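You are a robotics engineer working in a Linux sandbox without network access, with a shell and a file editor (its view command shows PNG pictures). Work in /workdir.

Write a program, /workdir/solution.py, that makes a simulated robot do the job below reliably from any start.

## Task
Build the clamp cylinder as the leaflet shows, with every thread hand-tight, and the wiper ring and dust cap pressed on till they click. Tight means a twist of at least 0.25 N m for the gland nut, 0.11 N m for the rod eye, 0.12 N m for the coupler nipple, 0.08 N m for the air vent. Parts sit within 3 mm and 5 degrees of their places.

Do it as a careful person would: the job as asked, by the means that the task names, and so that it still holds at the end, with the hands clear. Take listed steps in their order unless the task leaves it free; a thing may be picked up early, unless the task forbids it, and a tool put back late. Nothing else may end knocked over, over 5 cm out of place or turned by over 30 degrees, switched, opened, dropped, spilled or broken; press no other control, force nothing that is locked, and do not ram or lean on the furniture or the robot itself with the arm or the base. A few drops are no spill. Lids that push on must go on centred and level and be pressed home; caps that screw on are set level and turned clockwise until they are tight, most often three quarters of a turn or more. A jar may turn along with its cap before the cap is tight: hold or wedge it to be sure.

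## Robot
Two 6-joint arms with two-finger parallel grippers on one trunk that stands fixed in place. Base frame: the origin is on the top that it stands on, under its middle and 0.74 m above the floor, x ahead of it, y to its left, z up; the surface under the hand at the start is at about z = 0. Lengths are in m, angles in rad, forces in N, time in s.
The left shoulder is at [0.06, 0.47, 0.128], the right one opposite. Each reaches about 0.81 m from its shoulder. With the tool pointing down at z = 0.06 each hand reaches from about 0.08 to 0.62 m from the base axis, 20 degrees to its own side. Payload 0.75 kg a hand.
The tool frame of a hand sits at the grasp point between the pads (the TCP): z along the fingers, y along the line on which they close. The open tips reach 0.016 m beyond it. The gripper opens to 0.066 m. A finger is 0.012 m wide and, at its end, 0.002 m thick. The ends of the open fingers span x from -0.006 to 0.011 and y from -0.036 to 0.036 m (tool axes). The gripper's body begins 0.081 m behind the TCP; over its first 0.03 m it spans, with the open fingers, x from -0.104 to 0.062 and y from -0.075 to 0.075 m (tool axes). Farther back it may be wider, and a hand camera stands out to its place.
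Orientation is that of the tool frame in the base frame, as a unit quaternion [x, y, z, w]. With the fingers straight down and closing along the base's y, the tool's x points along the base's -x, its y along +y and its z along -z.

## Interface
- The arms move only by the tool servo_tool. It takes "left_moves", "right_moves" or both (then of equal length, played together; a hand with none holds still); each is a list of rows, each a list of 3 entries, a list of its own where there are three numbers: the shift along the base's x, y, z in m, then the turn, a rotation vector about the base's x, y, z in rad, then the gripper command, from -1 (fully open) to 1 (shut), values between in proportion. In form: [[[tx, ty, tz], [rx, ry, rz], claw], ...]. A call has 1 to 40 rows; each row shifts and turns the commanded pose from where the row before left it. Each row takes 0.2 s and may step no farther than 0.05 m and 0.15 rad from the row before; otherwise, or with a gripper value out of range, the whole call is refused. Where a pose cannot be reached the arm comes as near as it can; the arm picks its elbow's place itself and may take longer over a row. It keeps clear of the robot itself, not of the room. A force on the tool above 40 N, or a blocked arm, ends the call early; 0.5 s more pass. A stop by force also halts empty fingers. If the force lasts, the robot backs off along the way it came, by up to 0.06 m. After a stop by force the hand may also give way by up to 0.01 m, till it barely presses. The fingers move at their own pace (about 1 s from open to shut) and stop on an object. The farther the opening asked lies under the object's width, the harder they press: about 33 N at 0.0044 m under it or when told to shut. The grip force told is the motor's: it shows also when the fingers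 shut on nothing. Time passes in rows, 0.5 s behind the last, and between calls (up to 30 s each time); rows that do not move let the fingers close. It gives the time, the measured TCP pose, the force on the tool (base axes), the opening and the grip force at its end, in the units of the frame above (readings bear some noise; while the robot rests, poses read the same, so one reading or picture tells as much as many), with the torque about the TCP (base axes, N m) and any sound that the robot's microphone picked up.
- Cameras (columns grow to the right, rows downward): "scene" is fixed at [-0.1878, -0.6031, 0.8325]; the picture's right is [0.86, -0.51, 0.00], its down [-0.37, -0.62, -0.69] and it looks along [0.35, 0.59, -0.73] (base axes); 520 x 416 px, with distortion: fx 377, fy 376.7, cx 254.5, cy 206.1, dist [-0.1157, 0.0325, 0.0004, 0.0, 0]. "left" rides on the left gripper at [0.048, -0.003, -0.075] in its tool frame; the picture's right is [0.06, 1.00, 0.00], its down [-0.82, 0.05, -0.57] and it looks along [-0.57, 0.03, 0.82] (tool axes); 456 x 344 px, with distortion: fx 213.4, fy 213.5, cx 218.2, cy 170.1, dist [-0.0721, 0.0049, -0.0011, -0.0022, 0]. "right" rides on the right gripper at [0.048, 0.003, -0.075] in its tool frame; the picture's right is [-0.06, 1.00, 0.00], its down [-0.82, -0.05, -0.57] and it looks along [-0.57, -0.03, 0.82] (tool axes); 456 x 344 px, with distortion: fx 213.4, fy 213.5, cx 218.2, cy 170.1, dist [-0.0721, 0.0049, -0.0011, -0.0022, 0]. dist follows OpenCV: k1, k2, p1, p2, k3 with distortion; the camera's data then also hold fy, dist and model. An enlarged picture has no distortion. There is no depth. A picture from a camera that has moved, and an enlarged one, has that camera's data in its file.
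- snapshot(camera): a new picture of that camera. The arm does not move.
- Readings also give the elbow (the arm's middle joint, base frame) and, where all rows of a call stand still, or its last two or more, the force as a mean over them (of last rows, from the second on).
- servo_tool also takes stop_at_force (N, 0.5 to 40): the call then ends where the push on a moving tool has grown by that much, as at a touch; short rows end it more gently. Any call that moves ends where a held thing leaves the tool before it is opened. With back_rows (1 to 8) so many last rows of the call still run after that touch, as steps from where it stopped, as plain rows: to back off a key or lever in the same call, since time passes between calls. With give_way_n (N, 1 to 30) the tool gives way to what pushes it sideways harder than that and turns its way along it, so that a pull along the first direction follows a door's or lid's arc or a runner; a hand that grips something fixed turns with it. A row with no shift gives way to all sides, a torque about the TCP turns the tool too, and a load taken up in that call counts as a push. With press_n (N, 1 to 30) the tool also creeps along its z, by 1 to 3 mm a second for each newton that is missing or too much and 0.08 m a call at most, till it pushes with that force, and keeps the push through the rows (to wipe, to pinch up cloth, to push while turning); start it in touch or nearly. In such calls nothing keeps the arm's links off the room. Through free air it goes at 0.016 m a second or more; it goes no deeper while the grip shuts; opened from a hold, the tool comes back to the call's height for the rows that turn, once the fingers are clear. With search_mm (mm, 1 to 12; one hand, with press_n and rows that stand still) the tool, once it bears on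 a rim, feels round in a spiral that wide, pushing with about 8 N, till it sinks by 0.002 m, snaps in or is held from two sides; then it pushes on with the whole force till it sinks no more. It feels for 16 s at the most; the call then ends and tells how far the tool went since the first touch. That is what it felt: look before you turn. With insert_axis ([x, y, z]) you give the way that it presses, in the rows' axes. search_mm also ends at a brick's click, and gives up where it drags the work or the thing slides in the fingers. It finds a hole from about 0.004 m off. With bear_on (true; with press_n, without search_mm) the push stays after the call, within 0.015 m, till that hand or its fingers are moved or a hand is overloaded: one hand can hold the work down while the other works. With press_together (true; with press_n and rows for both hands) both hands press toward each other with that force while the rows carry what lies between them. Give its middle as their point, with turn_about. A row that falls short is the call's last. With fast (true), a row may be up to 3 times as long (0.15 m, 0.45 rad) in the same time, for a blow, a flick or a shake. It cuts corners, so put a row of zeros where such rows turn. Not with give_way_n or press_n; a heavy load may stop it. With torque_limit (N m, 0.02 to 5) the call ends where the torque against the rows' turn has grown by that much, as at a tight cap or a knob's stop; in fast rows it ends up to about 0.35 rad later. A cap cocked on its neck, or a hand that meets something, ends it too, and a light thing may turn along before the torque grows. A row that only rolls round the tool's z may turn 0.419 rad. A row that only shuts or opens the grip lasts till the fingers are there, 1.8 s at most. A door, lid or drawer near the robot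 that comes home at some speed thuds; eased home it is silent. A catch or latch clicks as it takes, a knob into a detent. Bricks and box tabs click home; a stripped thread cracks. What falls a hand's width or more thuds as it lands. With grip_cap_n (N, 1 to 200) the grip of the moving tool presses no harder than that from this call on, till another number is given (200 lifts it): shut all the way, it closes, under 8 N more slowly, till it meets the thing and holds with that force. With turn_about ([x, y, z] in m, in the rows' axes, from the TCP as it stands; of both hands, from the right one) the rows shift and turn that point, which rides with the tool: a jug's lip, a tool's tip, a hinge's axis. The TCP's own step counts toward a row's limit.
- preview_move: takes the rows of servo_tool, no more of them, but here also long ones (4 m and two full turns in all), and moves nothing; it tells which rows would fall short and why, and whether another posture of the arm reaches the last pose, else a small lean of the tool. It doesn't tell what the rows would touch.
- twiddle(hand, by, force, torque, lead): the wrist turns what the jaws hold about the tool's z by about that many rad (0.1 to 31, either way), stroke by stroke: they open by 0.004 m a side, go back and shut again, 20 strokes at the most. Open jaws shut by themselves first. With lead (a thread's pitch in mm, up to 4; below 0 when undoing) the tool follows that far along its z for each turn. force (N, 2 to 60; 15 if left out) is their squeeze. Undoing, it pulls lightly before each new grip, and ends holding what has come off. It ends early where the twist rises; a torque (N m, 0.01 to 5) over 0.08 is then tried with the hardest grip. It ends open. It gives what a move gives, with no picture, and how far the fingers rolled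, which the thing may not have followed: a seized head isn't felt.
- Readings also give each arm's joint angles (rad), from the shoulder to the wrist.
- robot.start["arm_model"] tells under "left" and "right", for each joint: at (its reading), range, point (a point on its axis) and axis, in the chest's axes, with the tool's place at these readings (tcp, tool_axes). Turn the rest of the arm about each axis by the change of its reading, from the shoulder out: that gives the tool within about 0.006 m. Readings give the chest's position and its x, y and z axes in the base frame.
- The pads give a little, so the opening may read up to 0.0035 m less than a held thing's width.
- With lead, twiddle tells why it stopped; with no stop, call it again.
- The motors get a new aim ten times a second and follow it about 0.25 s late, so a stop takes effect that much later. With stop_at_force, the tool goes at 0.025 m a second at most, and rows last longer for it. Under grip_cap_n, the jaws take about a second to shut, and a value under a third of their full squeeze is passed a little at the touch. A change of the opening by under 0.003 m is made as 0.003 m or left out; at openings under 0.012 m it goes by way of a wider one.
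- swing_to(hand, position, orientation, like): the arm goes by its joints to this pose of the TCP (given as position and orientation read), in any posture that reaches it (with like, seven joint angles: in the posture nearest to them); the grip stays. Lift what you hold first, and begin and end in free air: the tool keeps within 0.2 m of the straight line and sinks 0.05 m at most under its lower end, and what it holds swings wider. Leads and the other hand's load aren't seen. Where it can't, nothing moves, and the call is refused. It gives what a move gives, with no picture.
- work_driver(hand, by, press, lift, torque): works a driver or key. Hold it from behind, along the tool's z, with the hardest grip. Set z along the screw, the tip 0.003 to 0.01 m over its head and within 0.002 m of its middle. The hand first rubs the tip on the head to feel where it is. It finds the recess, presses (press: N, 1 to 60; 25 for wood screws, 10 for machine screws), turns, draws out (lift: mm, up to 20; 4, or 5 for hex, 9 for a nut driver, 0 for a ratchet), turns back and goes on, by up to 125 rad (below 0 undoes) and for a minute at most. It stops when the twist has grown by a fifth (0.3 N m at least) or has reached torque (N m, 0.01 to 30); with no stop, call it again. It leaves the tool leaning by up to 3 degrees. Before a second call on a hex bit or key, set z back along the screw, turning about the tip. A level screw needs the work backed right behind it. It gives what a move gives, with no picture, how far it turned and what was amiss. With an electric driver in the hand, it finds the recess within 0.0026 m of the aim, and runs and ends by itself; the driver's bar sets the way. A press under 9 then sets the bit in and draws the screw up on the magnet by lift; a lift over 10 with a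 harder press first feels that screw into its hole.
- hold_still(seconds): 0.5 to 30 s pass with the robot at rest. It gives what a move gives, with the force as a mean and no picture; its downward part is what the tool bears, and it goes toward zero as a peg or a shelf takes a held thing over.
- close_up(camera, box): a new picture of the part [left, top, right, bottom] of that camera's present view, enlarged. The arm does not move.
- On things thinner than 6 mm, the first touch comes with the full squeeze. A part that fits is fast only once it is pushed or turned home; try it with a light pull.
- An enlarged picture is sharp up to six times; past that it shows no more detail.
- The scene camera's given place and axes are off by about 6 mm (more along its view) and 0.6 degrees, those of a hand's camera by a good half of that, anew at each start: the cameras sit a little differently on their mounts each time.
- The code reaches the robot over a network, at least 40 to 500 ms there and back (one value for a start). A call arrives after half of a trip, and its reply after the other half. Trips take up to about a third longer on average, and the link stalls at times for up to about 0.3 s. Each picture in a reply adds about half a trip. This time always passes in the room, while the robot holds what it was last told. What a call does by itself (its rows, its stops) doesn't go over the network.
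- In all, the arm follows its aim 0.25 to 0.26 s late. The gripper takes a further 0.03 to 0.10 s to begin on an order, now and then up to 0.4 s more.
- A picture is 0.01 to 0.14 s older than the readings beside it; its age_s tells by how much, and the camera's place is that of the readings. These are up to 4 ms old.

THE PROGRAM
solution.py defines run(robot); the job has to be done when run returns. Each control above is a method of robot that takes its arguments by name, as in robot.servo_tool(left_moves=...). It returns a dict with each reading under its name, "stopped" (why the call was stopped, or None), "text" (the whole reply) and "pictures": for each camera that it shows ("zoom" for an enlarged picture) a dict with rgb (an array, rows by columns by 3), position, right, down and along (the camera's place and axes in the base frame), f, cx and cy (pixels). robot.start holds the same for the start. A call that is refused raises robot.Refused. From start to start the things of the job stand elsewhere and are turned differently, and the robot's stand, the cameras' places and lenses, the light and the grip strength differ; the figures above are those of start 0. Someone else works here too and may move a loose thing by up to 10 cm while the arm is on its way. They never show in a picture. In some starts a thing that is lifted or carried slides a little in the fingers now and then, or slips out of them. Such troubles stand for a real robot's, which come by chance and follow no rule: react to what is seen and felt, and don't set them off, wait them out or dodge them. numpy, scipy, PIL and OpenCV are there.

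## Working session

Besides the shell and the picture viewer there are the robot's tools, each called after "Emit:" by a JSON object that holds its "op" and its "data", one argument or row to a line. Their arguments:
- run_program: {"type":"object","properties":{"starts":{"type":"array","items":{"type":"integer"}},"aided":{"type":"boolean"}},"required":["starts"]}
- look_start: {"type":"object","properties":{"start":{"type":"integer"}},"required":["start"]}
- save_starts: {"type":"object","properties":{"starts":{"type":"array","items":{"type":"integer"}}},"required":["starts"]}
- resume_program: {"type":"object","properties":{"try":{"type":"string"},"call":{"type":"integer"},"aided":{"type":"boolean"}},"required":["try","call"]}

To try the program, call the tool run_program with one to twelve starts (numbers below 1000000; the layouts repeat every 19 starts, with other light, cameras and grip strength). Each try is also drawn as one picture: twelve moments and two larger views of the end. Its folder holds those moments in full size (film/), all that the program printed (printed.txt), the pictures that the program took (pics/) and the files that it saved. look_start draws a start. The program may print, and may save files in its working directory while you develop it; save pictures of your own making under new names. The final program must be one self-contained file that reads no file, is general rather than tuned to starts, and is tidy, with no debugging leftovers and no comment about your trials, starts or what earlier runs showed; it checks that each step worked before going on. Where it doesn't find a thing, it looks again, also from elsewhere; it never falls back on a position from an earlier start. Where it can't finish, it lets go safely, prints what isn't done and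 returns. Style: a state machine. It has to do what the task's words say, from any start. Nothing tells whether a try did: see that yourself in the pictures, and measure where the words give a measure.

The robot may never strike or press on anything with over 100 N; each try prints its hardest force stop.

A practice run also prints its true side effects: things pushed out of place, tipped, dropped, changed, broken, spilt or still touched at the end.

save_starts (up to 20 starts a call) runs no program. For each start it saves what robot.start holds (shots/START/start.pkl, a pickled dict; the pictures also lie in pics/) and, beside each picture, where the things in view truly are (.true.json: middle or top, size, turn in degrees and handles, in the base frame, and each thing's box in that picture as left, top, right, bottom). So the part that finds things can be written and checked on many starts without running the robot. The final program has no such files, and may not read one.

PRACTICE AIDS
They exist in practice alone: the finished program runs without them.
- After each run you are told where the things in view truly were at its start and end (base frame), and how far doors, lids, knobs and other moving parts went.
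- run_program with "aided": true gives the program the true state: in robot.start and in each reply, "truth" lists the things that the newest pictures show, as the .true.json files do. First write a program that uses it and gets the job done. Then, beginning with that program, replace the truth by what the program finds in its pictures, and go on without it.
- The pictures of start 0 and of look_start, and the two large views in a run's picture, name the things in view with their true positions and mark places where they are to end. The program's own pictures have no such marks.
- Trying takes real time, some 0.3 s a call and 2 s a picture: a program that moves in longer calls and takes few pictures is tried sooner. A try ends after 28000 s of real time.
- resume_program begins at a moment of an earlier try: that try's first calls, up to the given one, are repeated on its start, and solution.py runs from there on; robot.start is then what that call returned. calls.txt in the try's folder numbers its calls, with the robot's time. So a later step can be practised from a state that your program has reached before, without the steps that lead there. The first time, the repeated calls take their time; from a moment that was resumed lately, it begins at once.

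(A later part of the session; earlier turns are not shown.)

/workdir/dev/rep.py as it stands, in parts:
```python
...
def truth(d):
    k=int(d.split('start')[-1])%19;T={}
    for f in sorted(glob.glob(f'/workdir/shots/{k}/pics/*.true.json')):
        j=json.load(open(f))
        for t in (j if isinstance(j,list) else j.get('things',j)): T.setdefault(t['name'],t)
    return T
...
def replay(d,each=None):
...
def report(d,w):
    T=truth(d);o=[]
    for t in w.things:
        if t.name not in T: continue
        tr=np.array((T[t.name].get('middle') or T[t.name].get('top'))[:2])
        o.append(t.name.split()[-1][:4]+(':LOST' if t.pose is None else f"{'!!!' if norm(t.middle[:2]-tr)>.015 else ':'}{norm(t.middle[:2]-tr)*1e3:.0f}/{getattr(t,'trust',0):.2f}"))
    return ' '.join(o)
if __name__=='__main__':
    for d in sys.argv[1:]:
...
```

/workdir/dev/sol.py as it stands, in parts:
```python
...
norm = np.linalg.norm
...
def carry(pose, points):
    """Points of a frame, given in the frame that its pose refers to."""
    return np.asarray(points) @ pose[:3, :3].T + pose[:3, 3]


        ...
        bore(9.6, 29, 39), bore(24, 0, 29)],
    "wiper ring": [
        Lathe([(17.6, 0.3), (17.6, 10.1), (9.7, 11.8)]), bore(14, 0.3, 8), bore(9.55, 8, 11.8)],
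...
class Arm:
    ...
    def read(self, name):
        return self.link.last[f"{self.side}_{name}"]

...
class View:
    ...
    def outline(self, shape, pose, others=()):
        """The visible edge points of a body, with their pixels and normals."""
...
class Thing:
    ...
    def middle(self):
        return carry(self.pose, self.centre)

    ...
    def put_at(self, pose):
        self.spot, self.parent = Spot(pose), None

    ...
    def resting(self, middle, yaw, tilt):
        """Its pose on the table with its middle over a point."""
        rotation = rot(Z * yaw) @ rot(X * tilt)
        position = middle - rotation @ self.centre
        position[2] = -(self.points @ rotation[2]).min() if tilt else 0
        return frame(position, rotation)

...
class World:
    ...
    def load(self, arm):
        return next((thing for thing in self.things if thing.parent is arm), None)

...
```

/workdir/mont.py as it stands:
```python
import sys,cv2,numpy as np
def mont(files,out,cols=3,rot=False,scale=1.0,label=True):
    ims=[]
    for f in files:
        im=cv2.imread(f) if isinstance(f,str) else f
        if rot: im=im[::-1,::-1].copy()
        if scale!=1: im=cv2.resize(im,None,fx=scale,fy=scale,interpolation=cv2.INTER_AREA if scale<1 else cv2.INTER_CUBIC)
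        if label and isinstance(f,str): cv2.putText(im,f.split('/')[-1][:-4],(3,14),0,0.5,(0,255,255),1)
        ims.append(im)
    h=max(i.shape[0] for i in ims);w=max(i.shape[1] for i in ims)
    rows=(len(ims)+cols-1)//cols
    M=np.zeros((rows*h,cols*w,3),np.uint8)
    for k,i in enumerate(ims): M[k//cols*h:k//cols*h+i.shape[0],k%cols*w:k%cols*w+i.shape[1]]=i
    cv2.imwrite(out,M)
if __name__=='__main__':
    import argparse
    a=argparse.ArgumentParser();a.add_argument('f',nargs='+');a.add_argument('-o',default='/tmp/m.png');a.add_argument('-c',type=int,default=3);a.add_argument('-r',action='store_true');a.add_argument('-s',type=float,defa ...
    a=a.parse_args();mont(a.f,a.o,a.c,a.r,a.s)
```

```bash
cd /workdir; cat src/40_arm.py src/70_plan.py
```

```text
# ---------------------------------------------------------------- the arms

OPEN = 66 * MM
TIP = 16 * MM                   # how far the finger tips reach beyond the tool's origin
WRIST_FRICTION = 0.1            # the part of a twist reading that never reaches the fingers
FAST, SLOW = 35 * MM, 8 * MM    # ways per row


class Trouble(Exception):
    """A step did not work; the state machine decides what follows."""


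class Arm:
    """One arm: its kinematics, its calibration and its moves.

    Joint vectors are in the motors' terms, mirrored for the left arm so that
    both arms are alike.  Poses are the true ones as far as calibrated.
    """

    JOINTS = [0, 1, 3, 4, 5, 6]
    AXES = np.array([Z, Y, Y, Z, Y, Z])
    DEAD_BAND = np.array([3.2, 5.5, 5, 0.5, 0.5, 2]) * 1e-3

    def __init__(self, link, side):
        self.link, self.side = link, side
        start = link.last
        model = start["arm_model"][side]
        points = np.array(model["point"])[self.JOINTS] + start["chest position"]
        axes = np.array(model["axis"])[self.JOINTS]
        angles = np.array(model["at"])[self.JOINTS]
        self.signs = np.where(self.AXES[:, 2] > 0, np.sign(axes[0, 2]), 1)
        self.limits = np.sort(np.array(model["range"])[self.JOINTS].T * self.signs, axis=0)
        self.shoulder = points[1]
        turns = self.turns(angles * self.signs)
        tool = frame(np.add(model["tcp"], start["chest position"]), turns[5])
        self.upper = turns[1].T @ (points[2] - points[1]) * [1, 0, 1]
        self.fore = norm(points[4] - points[2])
        self.flange = frame(Z * norm(tool[:3, 3] - points[4]))
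        self.offsets = np.zeros(6)
        self.lens = start["pictures"][side]
        self.given_mount = inverse(tool) @ camera_pose(self.lens)
        self.mount = self.given_mount
        self.slack = np.zeros(6)
        self.claw = -1.0
        self.table_colour = np.array([0.43, -0.18])

    # kinematics

    def turns(self, q):
        return list(itertools.accumulate(map(rot, self.AXES * q[:, None]), np.matmul))

    def chain(self, q):
        """The tool's pose, and a point and the axis of each joint."""
        turns = self.turns(q)
        elbow = self.shoulder + turns[1] @ self.upper
        wrist = elbow + turns[2][:, 2] * self.fore
        points = np.array([self.shoulder] * 2 + [elbow] + [wrist] * 3)
        axes = np.einsum("ijk,ik->ij", turns, self.AXES)
        return frame(wrist, turns[5]) @ self.flange, points, axes

    def tool_at(self, q):
        return self.chain(q + self.offsets)[0]

    def solve(self, pose, spare=0.06):
        """The joints for a pose, elbow up and wrist bent down, or None."""
        wrist = pose @ inverse(self.flange)
        arm = wrist[:3, 3] - self.shoulder
        upper, span = norm(self.upper), norm(arm)
        bend = (span ** 2 - upper ** 2 - self.fore ** 2) / (2 * upper * self.fore)
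        if abs(bend) > 0.985:
            return None
        bend, crook = np.arccos(bend), np.arctan2(self.upper[0], self.upper[2])
        lean = np.arccos(arm[2] / span) - np.arcsin(self.fore * np.sin(bend) / span)
        q = np.array([heading(arm), lean - crook, bend + crook, 0, 0, 0])
        rest = rot(Y * -(q[1] + q[2])) @ rot(Z * -q[0]) @ wrist[:3, :3]
        q[3:] = heading(rest[:2, 2]), np.arccos(rest[2, 2]), np.arctan2(rest[2, 1], -rest[2, 0])
        q = wrap(q - self.offsets)
        inside = (q > self.limits[0] + spare) & (q < self.limits[1] - spare)
        return q if inside.all() and q[4] > 0.25 else None

    def aloft(self, waist, radius, yaw=0.0, tilt=0.0):
        """A posture with the fingers above all that stands on the table."""
        place = self.shoulder * [1, 1, 0] + [radius * np.cos(waist), radius * np.sin(waist), 0.31]
        return self.solve(frame(place, pointing(waist + yaw, tilt)), 0.15)

    def rising(self, q, height, radius):
        """Postures that lift the hand straight up, leaning it or drawing it in if need be."""
        path, pose = [q], self.tool_at(q)
        while len(path) < 40:
            inward = (self.shoulder - pose[:3, 3]) * [1, 1, 0]
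            lift = min(15 * MM, height - pose[2, 3])
            if lift < MM and norm(inward) < radius:
                break
            up, draw = np.r_[Z * lift, 0, 0, 0], np.r_[unit(inward) * 15 * MM, 0, 0, 0]
            lean = np.r_[0, 0, 0, np.cross(Z, unit(inward)) * 0.06]
            for step in ([up, up + lean, up + draw] if lift >= MM else []) + [draw]:
                q = self.solve(nudged(pose, step), 0.03)
                if q is not None and abs(q - path[-1]).max() < 0.5 \
                        and self.bend(q) > min(0.35, self.bend(path[-1]) - 0.001):
                    break
            else:
                break
            pose = nudged(pose, step)
            path.append(q)
        return path

    def room(self, q, points, obstacles):
        """How much room the links and some points that ride with the tool have, up to 3 cm."""
        tool, joints, _ = self.chain(q + self.offsets)
        crook = self.shoulder + self.turns(q)[1] @ (self.upper * [0.33, 0, 1])
        links = clearance(np.vstack([crook, np.linspace(joints[2], joints[3], 8)]), obstacles, 0.07)
        # The robot will not take the middle of its hand nearer to the arm's foot than this.
        middle = carry(self.chain(q)[0], points[abs(points[:, 0]) < 36 * MM])
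        guarded = clearance(middle, [(KEEP_OUT, frame(self.shoulder * [1, 1, 0]))])
        return min(clearance(carry(tool, points), obstacles), links - 0.04, guarded)

    def bend(self, q):
        """How far the elbow is from straight."""
        return q[2] + self.offsets[2] - np.arctan2(self.upper[0], self.upper[2])

    def strain(self, q):
        """How awkward a posture is: about 0 at ease and 1 near the arm's limits."""
        return (2 * max(0, 0.8 - self.bend(q)) + 2 * max(0, 0.7 - q[4]) + 2 * max(0, q[4] - 1.85)
                + 0.15 * abs(q[3]) + 0.08 * abs(q[5]))

    # readings

    def read(self, name):
        return self.link.last[f"{self.side}_{name}"]

    @property
    def q(self):
        """The joint readings, refined by the finer position reading."""
        q = np.array(self.read("joint angles"))[self.JOINTS] * self.signs
        tool, points, axes = self.chain(q)
        jacobian = np.cross(axes, tool[:3, 3] - points).T
        miss = self.read("position") - tool[:3, 3]
        return q + jacobian.T @ np.linalg.solve(jacobian @ jacobian.T + 0.03 * np.eye(3), miss)

    def q_of(self, picture):
        """The joints at which a picture of the hand's camera was taken."""
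        q, goal = self.q, camera_pose(picture) @ inverse(self.given_mount)
        for _ in range(2):
            tool, points, axes = self.chain(q)
            jacobian = np.c_[np.cross(axes, tool[:3, 3] - points), axes].T
            q = q + np.linalg.lstsq(jacobian, difference(goal, tool), rcond=1e-3)[0]
        return q

    @property
    def tool(self):
        return self.tool_at(self.q)

    pose = tool

    @property
    def gap(self):
        return self.read("finger_gap")

    @property
    def twist(self):
        """The torque with which the hand turns a thing clockwise."""
        return self.read("ft_torque")[2]

    def bodies(self, q):
        """The hand and both links as bodies."""
        tool, points, _ = self.chain(q + self.offsets)
        found = [(PALM, tool)] + [(shape, tool @ pose) for shape, pose in fingers(self.gap)]
        for a, b in (points[1:3], points[2:4]):
            found.append((LINK, frame(a, aligning(Z, b - a))))
        return found

    # moves

    def send(self, rows, **options):
        """Plays rows of shift and turn; tells why the arm stopped, if it did."""
        for first in range(0, len(rows), 40):
            moves = [[list(row[:3]), list(row[3:]), self.claw] for row in rows[first:first + 40]]
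            reply = self.link.call("servo_tool", **{f"{self.side}_moves": moves}, **options)
            if reply["stopped"]:
                self.slack = np.zeros(6)
                return reply["stopped"]
        return None

    def command(self, q):
        """The commanded pose that holds the soft joints at q against weight and friction."""
        tool, points, axes = self.chain(q)
        hand, ahead = carry(tool, -0.11 * Z), np.cross(axes[1], Z)
        sag = np.zeros(6)
        sag[1] = (0.030 * (hand - points[1]) + 0.043 * (points[2] - points[1])) @ ahead
        sag[2] = 0.032 * (hand - points[2]) @ ahead
        return self.chain(q - sag + self.slack * self.DEAD_BAND)[0]

    def follow(self, path, **options):
        """Goes through joint vectors."""
        poses = [self.command(path[0])]
        for before, q in zip(path, path[1:]):
            self.slack = np.where(abs(q - before) > 3e-4, np.sign(q - before), self.slack)
            poses.append(self.command(q))
        stop = self.send([difference(b, a) for a, b in zip(poses, poses[1:])], **options)
        if not stop:
            crept = np.clip(self.slack - (self.q - path[-1]) / self.DEAD_BAND, -1, 1)
            self.slack = np.where(np.ptp(path, axis=0) < 3e-3, crept, self.slack)
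        return stop

    def paced(self, corners, pace):
        """A joint path through the corners, in rows that ease in and out."""
        fine = np.vstack([np.linspace(a, b, 1 + int(20 * abs(b - a).max()), endpoint=False)
                          for a, b in zip(corners, corners[1:])] + [corners[-1]])
        poses = [self.chain(q)[0] for q in fine]
        steps = np.array([difference(b, a) for a, b in zip(poses, poses[1:])])
        rows = np.max([norm(steps[:, :3], axis=1) / pace, norm(steps[:, 3:], axis=1) / 0.12,
                       abs(np.diff(fine, axis=0)).max(1) / 0.15], axis=0)
        done = np.r_[0, np.cumsum(rows + 1e-9)]
        count = int(done[-1]) + 1 + 2 * (done[-1] > 1)
        speed = np.minimum(1, np.minimum(np.arange(count) + 1, count - np.arange(count)) / 2)
        marks = np.r_[0, np.cumsum(speed)] / speed.sum() * done[-1]
        return np.array([np.interp(marks, done, column) for column in fine.T]).T

    def line(self, goal, pace=SLOW, **options):
        """Moves the tool straight to a pose."""
        start = self.tool
        step = difference(goal, start)
        count = int(max(norm(step[:3]) / pace, norm(step[3:]) / 0.1)) + 1
        path = [self.solve(nudged(start, step * (k + 1) / count), 0) for k in range(count)]
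        if any(q is None for q in path):
            raise Trouble(f"out of the {self.side} arm's reach")
        return self.follow([self.q] + path, **options)

    def correct(self, goal):
        """One short step to a pose, which leaves alone the joints that are nearly right."""
        q, aim = self.q, self.solve(goal, 0)
        if aim is None:
            raise Trouble(f"out of the {self.side} arm's reach")
        return self.follow(self.paced([q, np.where(abs(aim - q) < 7e-4, q, aim)], 20 * MM))

    def settle(self, goal, aside=0.7 * MM, height=2 * MM, ahead=0.02):
        """Corrects the tool until a point ahead of it is near its goal; tells if it came close."""
        lead, pushed = frame(Z * ahead), np.zeros(3)
        for _ in range(8):
            miss = difference(goal @ lead, self.tool @ lead)
            if norm(miss[:2]) < aside and abs(miss[2]) < height and norm(miss[3:]) < 0.02:
                return True
            pushed += miss[:3]
            if norm(pushed) > 20 * MM:
                break
            self.correct(goal)
        return norm(difference(goal @ lead, self.tool @ lead)[:3]) < aside + 2.5 * MM

    def lift(self, height):
        q = self.q
        path = self.rising(q, self.tool[2, 3] + height, 1)
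        return self.follow(self.paced(path + path[-1:], SLOW))

    def roll(self, angle, step, sink=0.0, **options):
        """Turns the hand about its axis, clockwise from above, while it sinks."""
        q = self.q
        end = self.solve(raised(self.tool, -sink), -1) if sink else None
        end = np.r_[(q if end is None else end)[:5], q[5] + angle]
        return self.follow(np.linspace(q, end, 2 + int(abs(angle) / step)), **options)

    def press(self, force, **options):
        return self.send(np.zeros((6, 6)), press_n=force, **options)

    def relax(self):
        """Takes the push off the tool, which stays where it is."""
        self.send([np.r_[Z * MM, 0, 0, 0]] * 8, stop_at_force=1)

    def aim_gap(self, gap):
        """Sets the opening that the fingers take on during the next move."""
        self.claw = float(np.clip(1 - 2 * gap / OPEN, -1, 1))

    def set_gap(self, gap, **options):
        """Moves the fingers.  That shakes the joints, so no pull is left on them first."""
        q, before = self.q, self.gap
        pulling, self.slack = self.command(q), np.zeros(6)
        self.aim_gap(gap)
        self.send([difference(self.command(q), pulling), np.zeros(6)], **options)
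        while abs(self.gap - gap) > 4 * MM and abs(self.gap - before) > MM and self.read("grip_force") < 8:
            before = self.gap
            self.send(np.zeros((1, 6)))


class Link:
    """The robot, with its latest readings."""

    def __init__(self, robot):
        self.robot, self.last, self.heard = robot, dict(robot.start), ""

    def call(self, control, **arguments):
        try:
            reply = getattr(self.robot, control)(**arguments)
        except self.robot.Refused as refusal:
            raise Trouble(f"refused: {refusal}") from None
        self.last.update(reply)
        self.heard += str(reply.get("heard") or "")
        return reply


def camera_pose(picture):
    axes = np.transpose([picture["right"], picture["down"], picture["along"]])
    return frame(picture["position"], Rotation.from_matrix(axes).as_matrix())
# ---------------------------------------------------------------- planning

YAWS = np.arange(24) * PI / 12


def stands(pose):
    return pose[2, 2] > 0.9


class Grasp:
    """A way for an arm to take a part at some pose.

    The hand has a yaw and a lean, and leans back by turn before it sets the part down.
    """

    def __init__(self, arm, part, pose, yaw, lean=0.0, turn=0.0):
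        self.arm, self.part, self.pose = arm, part, pose
        self.yaw, self.lean, self.turn = yaw, lean, turn
        rotation = pointing(yaw, lean)
        sideways = abs(rotation[:, 1] @ pose[:3, 2]) < 0.5
        at_waist = stands(pose) or part.flats and sideways
        middle = carry(pose, Z * part.waist if at_waist else part.centre)
        aside = 0.7 * MM if part.torque and stands(pose) else 2.5 * MM
        tool = frame(middle - rotation @ [aside, 0, TIP - part.depth], rotation)
        self.tool = raised(tool, max(0, 1.5 * MM - carry(tool, FINGER_SKINS[0])[:, 2].min()))
        self.local = inverse(self.tool) @ pose
        top = carry(pose, part.points)[:, 2].max()
        self.rise = max(40 * MM, top + TIP + 8 * MM - self.tool[2, 3])
        self.width = 2 * np.abs(part.between_pads(self.local)).max()
        self.gap, self.ease = OPEN, -np.inf


def holding(local, yaw, lean, axis):
    """The hand's rotation, near some yaw and lean, that puts the held part's axis along axis."""
    rotation = pointing(yaw, lean)
    return aligning(rotation @ local[:3, 2], axis) @ rotation


class Planner:
    """Chooses arms, grasps and stopovers on the table."""

    def __init__(self, world):
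        self.world = world
        self.failed, self.carries = [], 0

    def obstacles(self, without):
        return self.world.bodies(without) + [WALLS]

    def ease(self, arm, tool, heights, gap, obstacles):
        """How easily the hand passes some heights above a pose: at best 1, and -inf if it can't."""
        postures = [arm.solve(raised(tool, height)) for height in heights]
        if any(q is None for q in postures) or np.ptp(postures, axis=0).max() > 1:
            return -np.inf
        points, room = hand_skin(gap), 2 * carry(tool, PALM_SKIN)[:, 2].min()
        for q in postures:
            room = min(room, arm.room(q, points, obstacles))
            if room < 0:
                return -np.inf
        return min(room / 0.008 - 0.5, 0.9 + room / 0.3) - max(map(arm.strain, postures))

    def grasp(self, arm, part, pose, leans=(0,), turn=0.0):
        """The easiest grasp of a part at some pose."""
        if abs(pose[2, 2]) < 0.9:
            yaws = heading(-pose[:3, 2]) + np.arange(1 if turn else 4) * PI / 2
        elif part.flats:
            yaws = heading(pose[:3, 0]) + np.arange(part.flats) * 2 * PI / part.flats
        else:
            yaws = YAWS
        obstacles = self.obstacles([part])
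        options = [Grasp(arm, part, pose, yaw, lean, turn) for yaw in yaws for lean in leans]
        for grasp in options:
            if grasp.width > 60 * MM or arm.solve(grasp.tool) is None \
                    or clearance(carry(grasp.tool, PALM_SKIN), [(part.shape, pose)]) < 2 * MM:
                continue
            for spare, cost in ((20 * MM, 0), (10 * MM, 0.3)):
                gap = min(grasp.width + spare, OPEN)
                ease = self.ease(arm, grasp.tool, np.linspace(0, grasp.rise, 3), gap, obstacles) - cost
                if ease > grasp.ease:
                    grasp.ease, grasp.gap = ease, gap
                if ease > 0.6:
                    break
            grasp.ease -= 0.4 * abs(grasp.lean) * (not turn) + 0.5 * abs(grasp.local[1, 2])
            grasp.ease -= 0.5 * sum(norm(difference(grasp.tool, old) * [9, 9, 9, 1, 1, 1]) < 0.5
                                    for old in self.failed)
        return max(options, key=lambda grasp: grasp.ease)

    def turning(self, arm, part, pose):
        return self.grasp(arm, part, pose, [0.87], PI / 2)

    # mounting

    def assembly(self):
        base = self.world.base
        return [base] + [part for part in self.world.parts if part.parent is base]

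    def over_port(self, part, local, yaw, height):
        """The tool's pose that holds a part upright, its foot at some height on its way."""
        rotation = holding(local, yaw, 0, Z)
        foot = carry(self.world.base.pose, part.port + Z * height)
        return frame(foot - rotation @ local[:3, 3], rotation)

    def mounting(self, arm, part, local):
        """The ease and the yaw of the best way down; a thread starts where the hand can turn far."""
        obstacles, options = self.obstacles(self.assembly()), []
        heights = np.linspace(0, part.rims[0] + 10 * MM - part.entry, 3)
        for yaw in YAWS:
            tool = self.over_port(part, local, yaw, part.entry)
            ease = self.ease(arm, tool, heights, part.width, obstacles)
            if part.torque and ease > -np.inf:
                ease += 0.15 * (self.free_roll(arm, arm.solve(tool), 1) - 5)
            options.append((ease, yaw))
        return max(options)

    def seated(self, arm, part, turning=False):
        """The grasp of a part in its place that is nearest at hand, or that can turn it farthest."""
        obstacles, place, count = self.obstacles(self.assembly()), part.pose[:3, 3], part.flats or 24
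        place = place + Z * part.sinks * max(0, BARREL_TOP + MM + part.depth - part.waist - place[2])
        options = []
        for yaw in heading(part.pose[:3, 0]) + np.arange(count) * 2 * PI / count:
            grasp = Grasp(arm, part, frame(place, rot(Z * yaw)), yaw)
            q = arm.solve(grasp.tool)
            if q is not None and arm.room(q, hand_skin(part.width + 16 * MM), obstacles) > 0:
                options.append((self.free_roll(arm, q, 1) if turning else -abs(q[5] - arm.q[5]), yaw, grasp))
        if not options:
            raise Trouble(f"the {part} is out of reach in its place")
        return max(options)[2]

    def free_roll(self, arm, q, way):
        """How far the hand can turn from a posture, clockwise (1) or back (-1)."""
        obstacles, points = self.obstacles(self.assembly()), hand_skin(OPEN)
        limit = 2.95 - way * q[5]
        for angle in np.arange(0.2, limit + 0.2, 0.2):
            tool = arm.tool_at(q) @ spin(way * min(angle, limit))
            if clearance(carry(tool, points), obstacles, 0.01) < 6 * MM:
                return angle - 0.2
        return max(limit, 0)

    # stopovers

    def free_cells(self, part, arms):
        """Places on the table with room around them that suit the arms, the best first."""
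        cells = grid(np.arange(-0.01, 0.5, 0.015), np.arange(-0.5, 0.5, 0.015), [0.01])
        room = gaps(cells, self.obstacles([part])) - part.size[:2].max() / 2
        merit = np.minimum(room, 0.06) - 0.02 * norm(cells - part.middle, axis=1)
        for arm in arms:
            reach = norm((cells - arm.shoulder)[:, :2], axis=1)
            merit -= 0.2 * np.maximum(abs(reach - 0.34) - 0.07, 0) + (reach > 0.57)
        merit[room < 12 * MM] = -1
        while merit.max() > -0.5:
            cell = cells[merit.argmax()]
            merit[norm(cells - cell, axis=1) < 0.04] = -1
            yield cell

    def laying(self, grasp, local, cell, yaw):
        """The tool's pose that sets a part down at a cell."""
        part, lean = grasp.part, grasp.lean - grasp.turn
        if not grasp.turn:
            tilt = angle_between(grasp.pose[:3, 2], Z)
        else:
            tilt = 0 if grasp.pose[2, 2] > -0.9 else min(part.tilts, key=lambda tilt: abs(tilt - PI / 2))
        level = unit(pointing(yaw, lean) @ local[:3, 2] * [1, 1, 0])
        tool = frame(rotation=holding(local, yaw, lean, np.cos(tilt) * Z + np.sin(tilt) * level))
        shift = cell - carry(tool @ local, part.centre)
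        shift[2] = -carry(tool @ local, part.points)[:, 2].min()
        return frame(shift) @ tool

    def outlook(self, part, pose, fitters):
        """How near a part at some pose is to being mounted; each stopover costs 1."""
        if stands(pose):
            return max([-2] + [min(self.grasp(arm, part, pose).ease, ease) for arm, ease in fitters.items()])
        return max(self.turning(arm, part, pose).ease - (1 if arm in fitters else 1.3)
                   for arm in self.world.arms) - (pose[2, 2] < -0.9)

    def stopover(self, grasp, local, fitters):
        """The merit, cell and hand's yaw of the best place to set a part down for another grasp."""
        arm, part = grasp.arm, grasp.part
        obstacles, best = self.obstacles([part]), (-np.inf, None, None)
        lists = [self.free_cells(part, {arm, other}) for other in self.world.arms
                 if other in fitters or other is arm]
        cells = (cell for pair in itertools.zip_longest(*lists) for cell in pair if cell is not None)
        for count, cell in enumerate(itertools.islice(cells, 16)):
            options = []
            for yaw in YAWS[::2]:
                tool = self.laying(grasp, local, cell, yaw)
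                ease = self.ease(arm, tool, (0, 0.02, 0.05), grasp.width + 16 * MM, obstacles)
                if ease > -np.inf and clearance(carry(tool @ local, part.points), obstacles) > 10 * MM:
                    options.append((ease, yaw, tool @ local))
            options.sort(key=lambda option: -option[0])
            for ease, yaw, laid in options[:1] if options and stands(options[0][2]) else options:
                merit = 0.5 * ease + self.outlook(part, laid, fitters) - 0.02 * count
                if merit > best[0]:
                    best = merit, cell, yaw
            if best[0] > 1.2 - 0.1 * count:
                break
        return best

    def fitters(self, part):
        """The arms that can mount a part, and how easily."""
        local = Grasp(None, part, np.eye(4), 0).local
        eases = {arm: self.mounting(arm, part, local)[0] for arm in self.world.arms}
        return {arm: ease for arm, ease in eases.items() if ease > max(eases.values()) - 0.5}

    def plan(self, part):
        """The next grasp of a part, and whether it is the one that mounts it."""
        fitters, pose, options = self.fitters(part), part.pose, [(-np.inf, None, False)]
        if not fitters:
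            raise Trouble(f"no arm can reach the place of the {part}")
        for arm in fitters if stands(pose) else []:
            grasp = self.grasp(arm, part, pose)
            options.append((1.5 * min(grasp.ease, fitters[arm]) + 1, grasp, True))
        for turn, arm in itertools.product([False] if stands(pose) else [True, False], self.world.arms):
            if max(option[0] for option in options) > 1.2 - (not turn and not stands(pose)):
                break
            grasp = self.turning(arm, part, pose) if turn else self.grasp(arm, part, pose, (-0.6, -0.3, 0, 0.3))
            if grasp.ease > -np.inf:
                merit = self.stopover(grasp, grasp.local, fitters)[0] + grasp.ease - 1
                options.append((merit - (0 if turn else 0.5 * self.carries), grasp, False))
        _, grasp, mounts = max(options, key=lambda option: option[0])
        if grasp is None:
            raise Trouble(f"no way to take the {part}")
        return grasp, mounts
```

```bash
cd /workdir; cat dev/harness.py dev/ed.py; python3 - <<E
import json,glob
f=sorted(glob.glob('/workdir/shots/9/pics/*.true.json'))[0]
print(open(f).read()[:900])
E
```

```text
"""dev only: logs calls and pictures"""
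import pickle,numpy as np,cv2,time
np.set_printoptions(precision=4,suppress=True,linewidth=200)
class Logged:
    def __init__(s,robot):
        s._r=robot;s.start=robot.start;s.Refused=robot.Refused;s.f=open('log.pkl','wb');s.n=0;s.put('start',{},robot.start)
    def put(s,name,a,r):
        r=dict(r)
        if r.get('pictures'):
            r['pictures']={k:dict(p,rgb=cv2.imencode('.png',np.asarray(p['rgb']))[1]) for k,p in r['pictures'].items()}
        pickle.dump((s.n,name,a,r),s.f);s.f.flush()
    def __getattr__(s,name):
        def f(**a):
            r=getattr(s._r,name)(**a);s.n+=1;s.put(name,a,r);return r
        return f
def load(d):
    f=open(d+'/log.pkl','rb');out=[]
    while 1:
        try: e=pickle.load(f)
        except EOFError: return out
        for p in (e[3].get('pictures') or {}).values(): p['rgb']=cv2.imdecode(p['rgb'],1)
        out.append(e)
def spy_match(sol):
    m0=sol.match
    def m(view,thing,guesses,*a):
        f=m0(view,thing,guesses,*a)
        if view.f>220: print('   zoom',view.arm.link.robot.n,thing.name,'-' if f is None else f'q{f.quality:.2f} e{f.score:.2f} n{f.count} {sol.carry(f.pose,thing.centre).round(3)}')
        return f
    sol.match=m
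def save(w,name,extra=None):
    r=w.link.robot;w.link.robot=None;pickle.dump((r.n,w,extra),open(f'ck_{name}_{r.n}.pkl','wb'));w.link.robot=r
def restore(robot,path):
    import glob
    n,w,extra=pickle.load(open(glob.glob('/workdir/runs/'+path+'*.pkl')[0],'rb'));w.link.robot=Logged(robot);w.link.robot.n=n;w.link.last.update(robot.start);return w
_log=None
def log(*a):
    global _log
    if _log is None: _log=open('dbg.txt','a')
    print(*a,file=_log,flush=True)
def _nm(sh):
    import sol
    for k,v in sol.SHAPES.items():
        if len(v)==len(sh) and all(abs(a.centre-b.centre).max()<2e-3 and abs(a.radius-b.radius)<2e-3 for a,b in zip(v,sh)): return k
def mm(x): return (np.asarray(x)*1e3).round(1)
def shot(view,bodies,name,others=(),sc=1):
    with open('fits.pkl','ab') as f: pickle.dump(dict(name=name,jpg=cv2.imencode('.jpg',view.rgb,[1,97])[1],f=view.f,middle=view.middle,tool=view.tool,cam=view.pose,gap=view.gap,table=view.arm.table_colour,pose=bodies[0][1],others=[(_nm(sh),P) for sh,P in others]),f)
    im=cv2.resize(view.rgb[:,:,::-1].copy(),None,fx=sc,fy=sc)
    for sh,P in bodies:
        for u in view.outline(sh,P,others)[1]: cv2.circle(im,tuple(np.round(((u+.5)*sc-.5)*16).astype(int)),16,(0,255,0),-1,cv2.LINE_AA,4)
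    cv2.putText(im,name,(4,14),0,.5,(255,255,0),1);cv2.imwrite(f'v_{name.replace(" ","_")}.png',im)
def spy(sol,draw=True):
    m0=sol.match
    def m(view,thing,guesses,reach,spread,others,*a,**k):
        f=m0(view,thing,guesses,reach,spread,others,*a,**k)
        if view.f>220:
            n=view.arm.link.robot.n
            log('   zoom',n,thing.name,'-' if f is None else f'q{f.quality:.2f} e{f.score:.2f} n{f.count} {mm(sol.carry(f.pose,thing.centre))}',mm(sol.difference(f.pose,guesses[0])) if f and len(guesses)==1 else '')
            if draw and len(guesses)==1: shot(view,[(thing.shape,f.pose if f else guesses[0])],f'{n:04d} {thing.name}',others)
        return f
    sol.match=m
    c0=sol.Link.call
    def c(s,control,**a):
        r=c0(s,control,**a)
        if control not in('snapshot','close_up'):
            side=a.get('hand') or ('left' if 'left_moves' in a else 'right')
            log('  ',s.robot.n,f"t{r['time']:.0f}",control[:5],side[0],len(a.get(side+'_moves',[])),{k:v for k,v in a.items() if 'moves' not in k and k!='hand'} or '',mm(r[side+'_position']),'F',' '.join(f'{x:.0f}' for x in r[side+'_ft_force']),'Tz',r[side+'_ft_torque'][2],'roll',r[side+'_joint angles'][6],'gap',round(r[side+'_finger_gap']*1e3,1),round(r[side+'_grip_force']),r['stopped'] or '',' '.join(l for l in r['text'].split('\n') if not l.startswith(('time','left','right','chest','pictures','stopped','stops')) or 'out of reach' in l)[:300],{k:v for k,v in r.items() if not k.startswith(('left','right','chest','stopped')) and k not in('time','text','pictures','truth','stops so far','heard')} or '')
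        return r
    sol.Link.call=c
import os
def sub(f,a,b,n=1):
    f=[os.path.join('/workdir/src',x) for x in os.listdir('/workdir/src') if x.startswith(str(f))][0]
    s=open(f).read();assert s.count(a)>=1,(f,a);open(f,'w').write(s.replace(a,b,n))
def span(f,a,b,new):
    """replace from a up to (not including) b"""
    f=[os.path.join('/workdir/src',x) for x in os.listdir('/workdir/src') if x.startswith(str(f))][0]
    s=open(f).read();i=s.index(a);j=s.index(b,i+1) if b else len(s);open(f,'w').write(s[:i]+new+s[j:])
{"time_s": 0.0, "things": [{"name": "cylinder body", "centre": [0.252, 0.004, 0.056], "size": [0.167, 0.076, 0.112], "yaw": 139.0, "tilt": 0, "foot_top_z": [0.0, 0.112], "box": [24, -23, 147, 95]}, {"name": "piston rod", "centre": [0.253, 0.194, 0.08], "size": [0.039, 0.039, 0.159], "yaw": -160.0, "tilt": 0, "foot_top_z": [0.0, 0.159], "box": [196, 45, 224, 74]}, {"name": "stop tube", "centre": [0.31, 0.168, 0.015], "size": [0.026, 0.026, 0.03], "yaw": -113.0, "tilt": 0, "foot_top_z": [0.0, 0.03], "box": [183, 84, 201, 103]}, {"name": "return spring", "centre": [0.221, 0.441, 0.027], "size": [0.036, 0.036, 0.053], "yaw": 87.0, "tilt": 0, "foot_top_z": [0.0, 0.053], "box": [350, 52, 390, 81]}, {"name": "guide bush", "centre": [0.162, 0.14, 0.011], "size": [0.046, 0.046, 0.022], "yaw": 156.0, "tilt": 0, "foot_top_z": [0.0, 0.022], "box": [162, -36, 198, 5]}, {"name": "rod seal", "centre": 
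```

```bash
cd /workdir/dev; sed -i "s/(T\[t.name\].get('middle') or T\[t.name\].get('top'))/T[t.name]['centre']/" rep.py; time (ls -d ../runs/044* | xargs -n4 -P2 python3 rep.py)
```

```text
044_start31 31 zooms 98 sightings 31 s body:4/0.00 hold:5/0.00 vent:5/0.00 nipp:4/0.00 cap:4/0.00 rod:5/0.00 tube:5/0.00 spri:2/0.00 bush:1/0.00 seal:4/0.00 nut:4/0.00 ring:5/0.00 eye:5/0.00
044_start21 39 zooms 89 sightings 36 s body:2/0.00 hold:3/0.00 vent:3/0.00 nipp:3/0.00 cap:4/0.00 rod:LOST tube:4/0.00 spri:3/0.00 bush:4/0.00 seal:3/0.00 nut:4/0.00 ring:4/0.00 eye:2/0.00
044_start24 21 zooms 84 sightings 20 s body:1/0.00 hold:1/0.00 vent:1/0.00 nipp!!!320/0.00 cap:1/0.00 rod:2/0.00 tube:1/0.00 spri:1/0.00 bush:1/0.00 seal:1/0.00 nut:1/0.00 ring!!!478/0.00 eye:3/0.00
044_start33 26 zooms 110 sightings 27 s body:6/0.00 hold:9/0.00 vent:8/0.00 nipp:11/0.00 cap:8/0.00 rod:7/0.00 tube:5/0.00 spri:5/0.00 bush:6/0.00 seal:4/0.00 nut:9/0.00 ring:7/0.00 eye:11/0.00
044_start26 20 zooms 89 sightings 18 s body:6/0.00 hold:6/0.00 vent:7/0.00 nipp:5/0.00 cap:6/0.00 rod:5/0.00 tube:6/0.00 spri:6/0.00 bush:6/0.00 seal:6/0.00 nut:5/0.00 ring!!!709/0.00 eye!!!202/0.00
044_start35 35 zooms 87 sightings 22 s body:9/0.00 vent:4/0.00 nipp:3/0.00 cap:6/0.00 rod:8/0.00 tube:4/0.00 spri:11/0.00 bush:9/0.00 seal:6/0.00 nut:6/0.00 ring:0/0.00 eye:8/0.00
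044_start27 26 zooms 91 sightings 20 s body:6/0.00 vent:2/0.00 nipp:6/0.00 cap:5/0.00 rod:5/0.00 tube!!!222/0.00 spri:6/0.00 bush:11/0.00 seal:4/0.00 nut:3/0.00 ring!!!389/0.00 eye:3/0.00
/044_start9 42 zooms 91 sightings 35 s body:3/0.00 hold:2/0.00 vent:2/0.00 nipp:3/0.00 cap:3/0.00 rod:3/0.00 tube:3/0.00 spri:2/0.00 bush:2/0.00 seal:3/0.00 nut:3/0.00 ring:3/0.00 eye:3/0.00
real	1m55.837s
user	3m30.603s
sys	0m1.340s
```

```bash
cd /workdir/dev; cat > rep2.py <<'E'
"""all candidates on all close-ups of the collected surveys, with final calibration"""
from rep import *
def run(d):
    w,V,r=replay(d);T=truth(d);L=harness.load(d)
    good=[t for t in w.things if t.name in T and t.pose is not None and norm(t.middle[:2]-T[t.name]['centre'][:2])<.015]
    off=np.mean([t.middle[:2]-T[t.name]['centre'][:2] for t in good],0)
    for t in w.things:
        if t.name in T and t not in good:
            t.put_at(t.resting(np.r_[T[t.name]['centre'][:2]+off,0],0,0 if t.name in('piston rod','stop tube','wiper ring') else t.tilts[0]));t.fake=True
    pickle.dump((w.arms[0].offsets,w.arms[0].mount,w.arms[1].offsets,w.arms[1].mount,{t.name:(t.pose,getattr(t,'fake',False)) for t in w.things}),open(d+'/final.pkl','wb'))
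if __name__=='__main__':
    for d in sys.argv[1:]: run(d)
E
cat > rep3.py <<'E'
from rep import *
import os
def go(d):
    T=truth(d);rows=[];m0=sol.match;cur={}
    def m(view,thing,guesses,reach,spread,others):
        f=m0(view,thing,guesses,reach,spread,others)
        if view.f>220 and f: cur.setdefault(id(view),(view,[]))[1].append((thing,f,others))
        return f
    sol.match=m
    w,V,r=replay(d);sol.match=m0
    ims=[]
    for view,c in cur.values():
        th,f,o=max(c,key=lambda x:x[1].quality)
        if f.quality<.42: continue
        p=carry(f.pose,th.centre);tr=min(T,key=lambda n:norm(p[:2]-T[n]['centre'][:2]));dd=norm(p[:2]-T[tr]['centre'][:2])
        ok=tr==th.name and dd<.045
        print(d[-7:],'OK ' if ok else 'BAD',tr,f'{dd*1e3:.0f}',' | '.join(f"{t.name.split()[-1]} q{g.quality:.2f} e{g.score:.2f} n{g.count}" for t,g,_ in sorted(c,key=lambda x:-x[1].quality)[:3]))
        if not ok:
            im=view.rgb[:,:,::-1].copy()
            for u in view.outline(th.shape,f.pose,o)[1]: cv2.circle(im,tuple(np.round(u).astype(int)),1,(0,255,0),-1)
            cv2.putText(im,f'{d[-2:]} {th} q{f.quality:.2f} e{f.score:.2f} true {tr}',(4,14),0,.5,(255,255,0),1);cv2.imwrite(f'/tmp/bad_{d[-2:]}_{len(ims)}.png',im);ims.append(1)
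for d in sys.argv[1:]: go(d)
E
rm -f /tmp/bad_*; ls -d ../runs/044* | xargs -n4 -P2 python3 rep3.py > /tmp/rep3.txt; grep BAD /tmp/rep3.txt; echo; grep OK /tmp/rep3.txt | awk '{print $3,$4}' | sort | uniq -c; python3 ../mont.py /tmp/bad_*.png -c 5 -s 0.7 -o /tmp/a.png
```

```text
start21 BAD piston rod 7 ring q0.49 e0.37 n169 | eye q0.36 e0.23 n219 | tube q0.30 e0.19 n127
start21 BAD piston rod 86 tube q0.45 e0.36 n110 | eye q0.22 e0.11 n236 | nipple q0.21 e0.09 n179
start21 BAD cylinder body 48 nut q0.85 e0.80 n36 | eye q0.65 e0.57 n29 | tube q0.56 e0.55 n14
start21 BAD cylinder body 54 ring q0.55 e0.44 n15 | tube q0.54 e0.35 n23 | eye q0.33 e0.14 n37
start24 BAD piston rod 48 nipple q0.60 e0.54 n29 | tube q0.38 e0.32 n44 | ring q0.30 e0.28 n69
start24 BAD cylinder body 68 ring q0.48 e0.34 n68
start24 BAD guide bush 12 ring q0.52 e0.31 n73 | eye q0.48 e0.28 n130 | nipple q0.23 e0.08 n104
start26 BAD cylinder body 49 eye q0.63 e0.72 n21 | nipple q0.46 e0.28 n27 | ring q0.20 e0.21 n76
start26 BAD piston rod 9 ring q0.66 e0.79 n26 | nipple q0.41 e0.28 n40 | rod q0.06 e0.02 n219
start27 BAD return spring 178 nut q0.43 e0.29 n51 | rod q0.29 e0.28 n68 | eye q0.27 e0.15 n132
start27 BAD piston rod 31 ring q0.60 e0.54 n190 | eye q0.37 e0.25 n258 | tube q0.34 e0.27 n142
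start27 BAD rod eye 58 holder q0.89 e0.94 n216
start27 BAD cylinder body 72 eye q0.44 e0.24 n65 | ring q0.25 e0.10 n47 | nut q0.19 e0.12 n99
start27 BAD piston rod 16 ring q0.88 e0.83 n35 | tube q0.51 e0.32 n74 | rod q0.48 e0.66 n238
start27 BAD dust cap 67 tube q0.55 e0.40 n29 | nipple q0.54 e0.40 n31
start31 BAD piston rod 17 ring q0.52 e0.41 n41 | tube q0.38 e0.31 n59 | nipple q0.28 e0.17 n68
start31 BAD piston rod 6 nipple q0.44 e0.24 n66 | rod q0.36 e0.42 n220 | eye q0.02 e0.04 n113
start31 BAD piston rod 72 nipple q0.59 e0.53 n28 | eye q0.19 e0.14 n97
start33 BAD piston rod 10 nipple q0.62 e0.63 n33 | eye q0.23 e0.57 n50 | nut q0.04 e0.05 n275
start35 BAD piston rod 17 ring q0.51 e0.37 n42 | nipple q0.40 e0.25 n55 | tube q0.38 e0.26 n64
start35 BAD wiper ring 110 holder q0.60 e0.46 n229
start35 BAD piston rod 16 ring q0.47 e0.63 n31 | nipple q0.43 e0.36 n51 | eye q0.22 e0.28 n94
_start9 BAD piston rod 26 ring q0.44 e0.36 n117 | eye q0.31 e0.17 n146 | nipple q0.27 e0.11 n116
_start9 BAD piston rod 14 nipple q0.47 e0.29 n29 | eye q0.19 e0.20 n52
_start9 BAD rod seal 99 body q0.43 e0.31 n359 | nut q0.24 e0.22 n126
_start9 BAD piston rod 52 nipple q0.45 e0.27 n69 | eye q0.32 e0.22 n135 | ring q0.24 e0.11 n110

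      8 air vent
     25 coupler nipple
     10 cylinder body
      8 dust cap
      6 fitting holder
     10 gland nut
      8 guide bush
      8 piston rod
      8 return spring
      8 rod eye
      8 rod seal
      9 stop tube
      8 wiper ring
```

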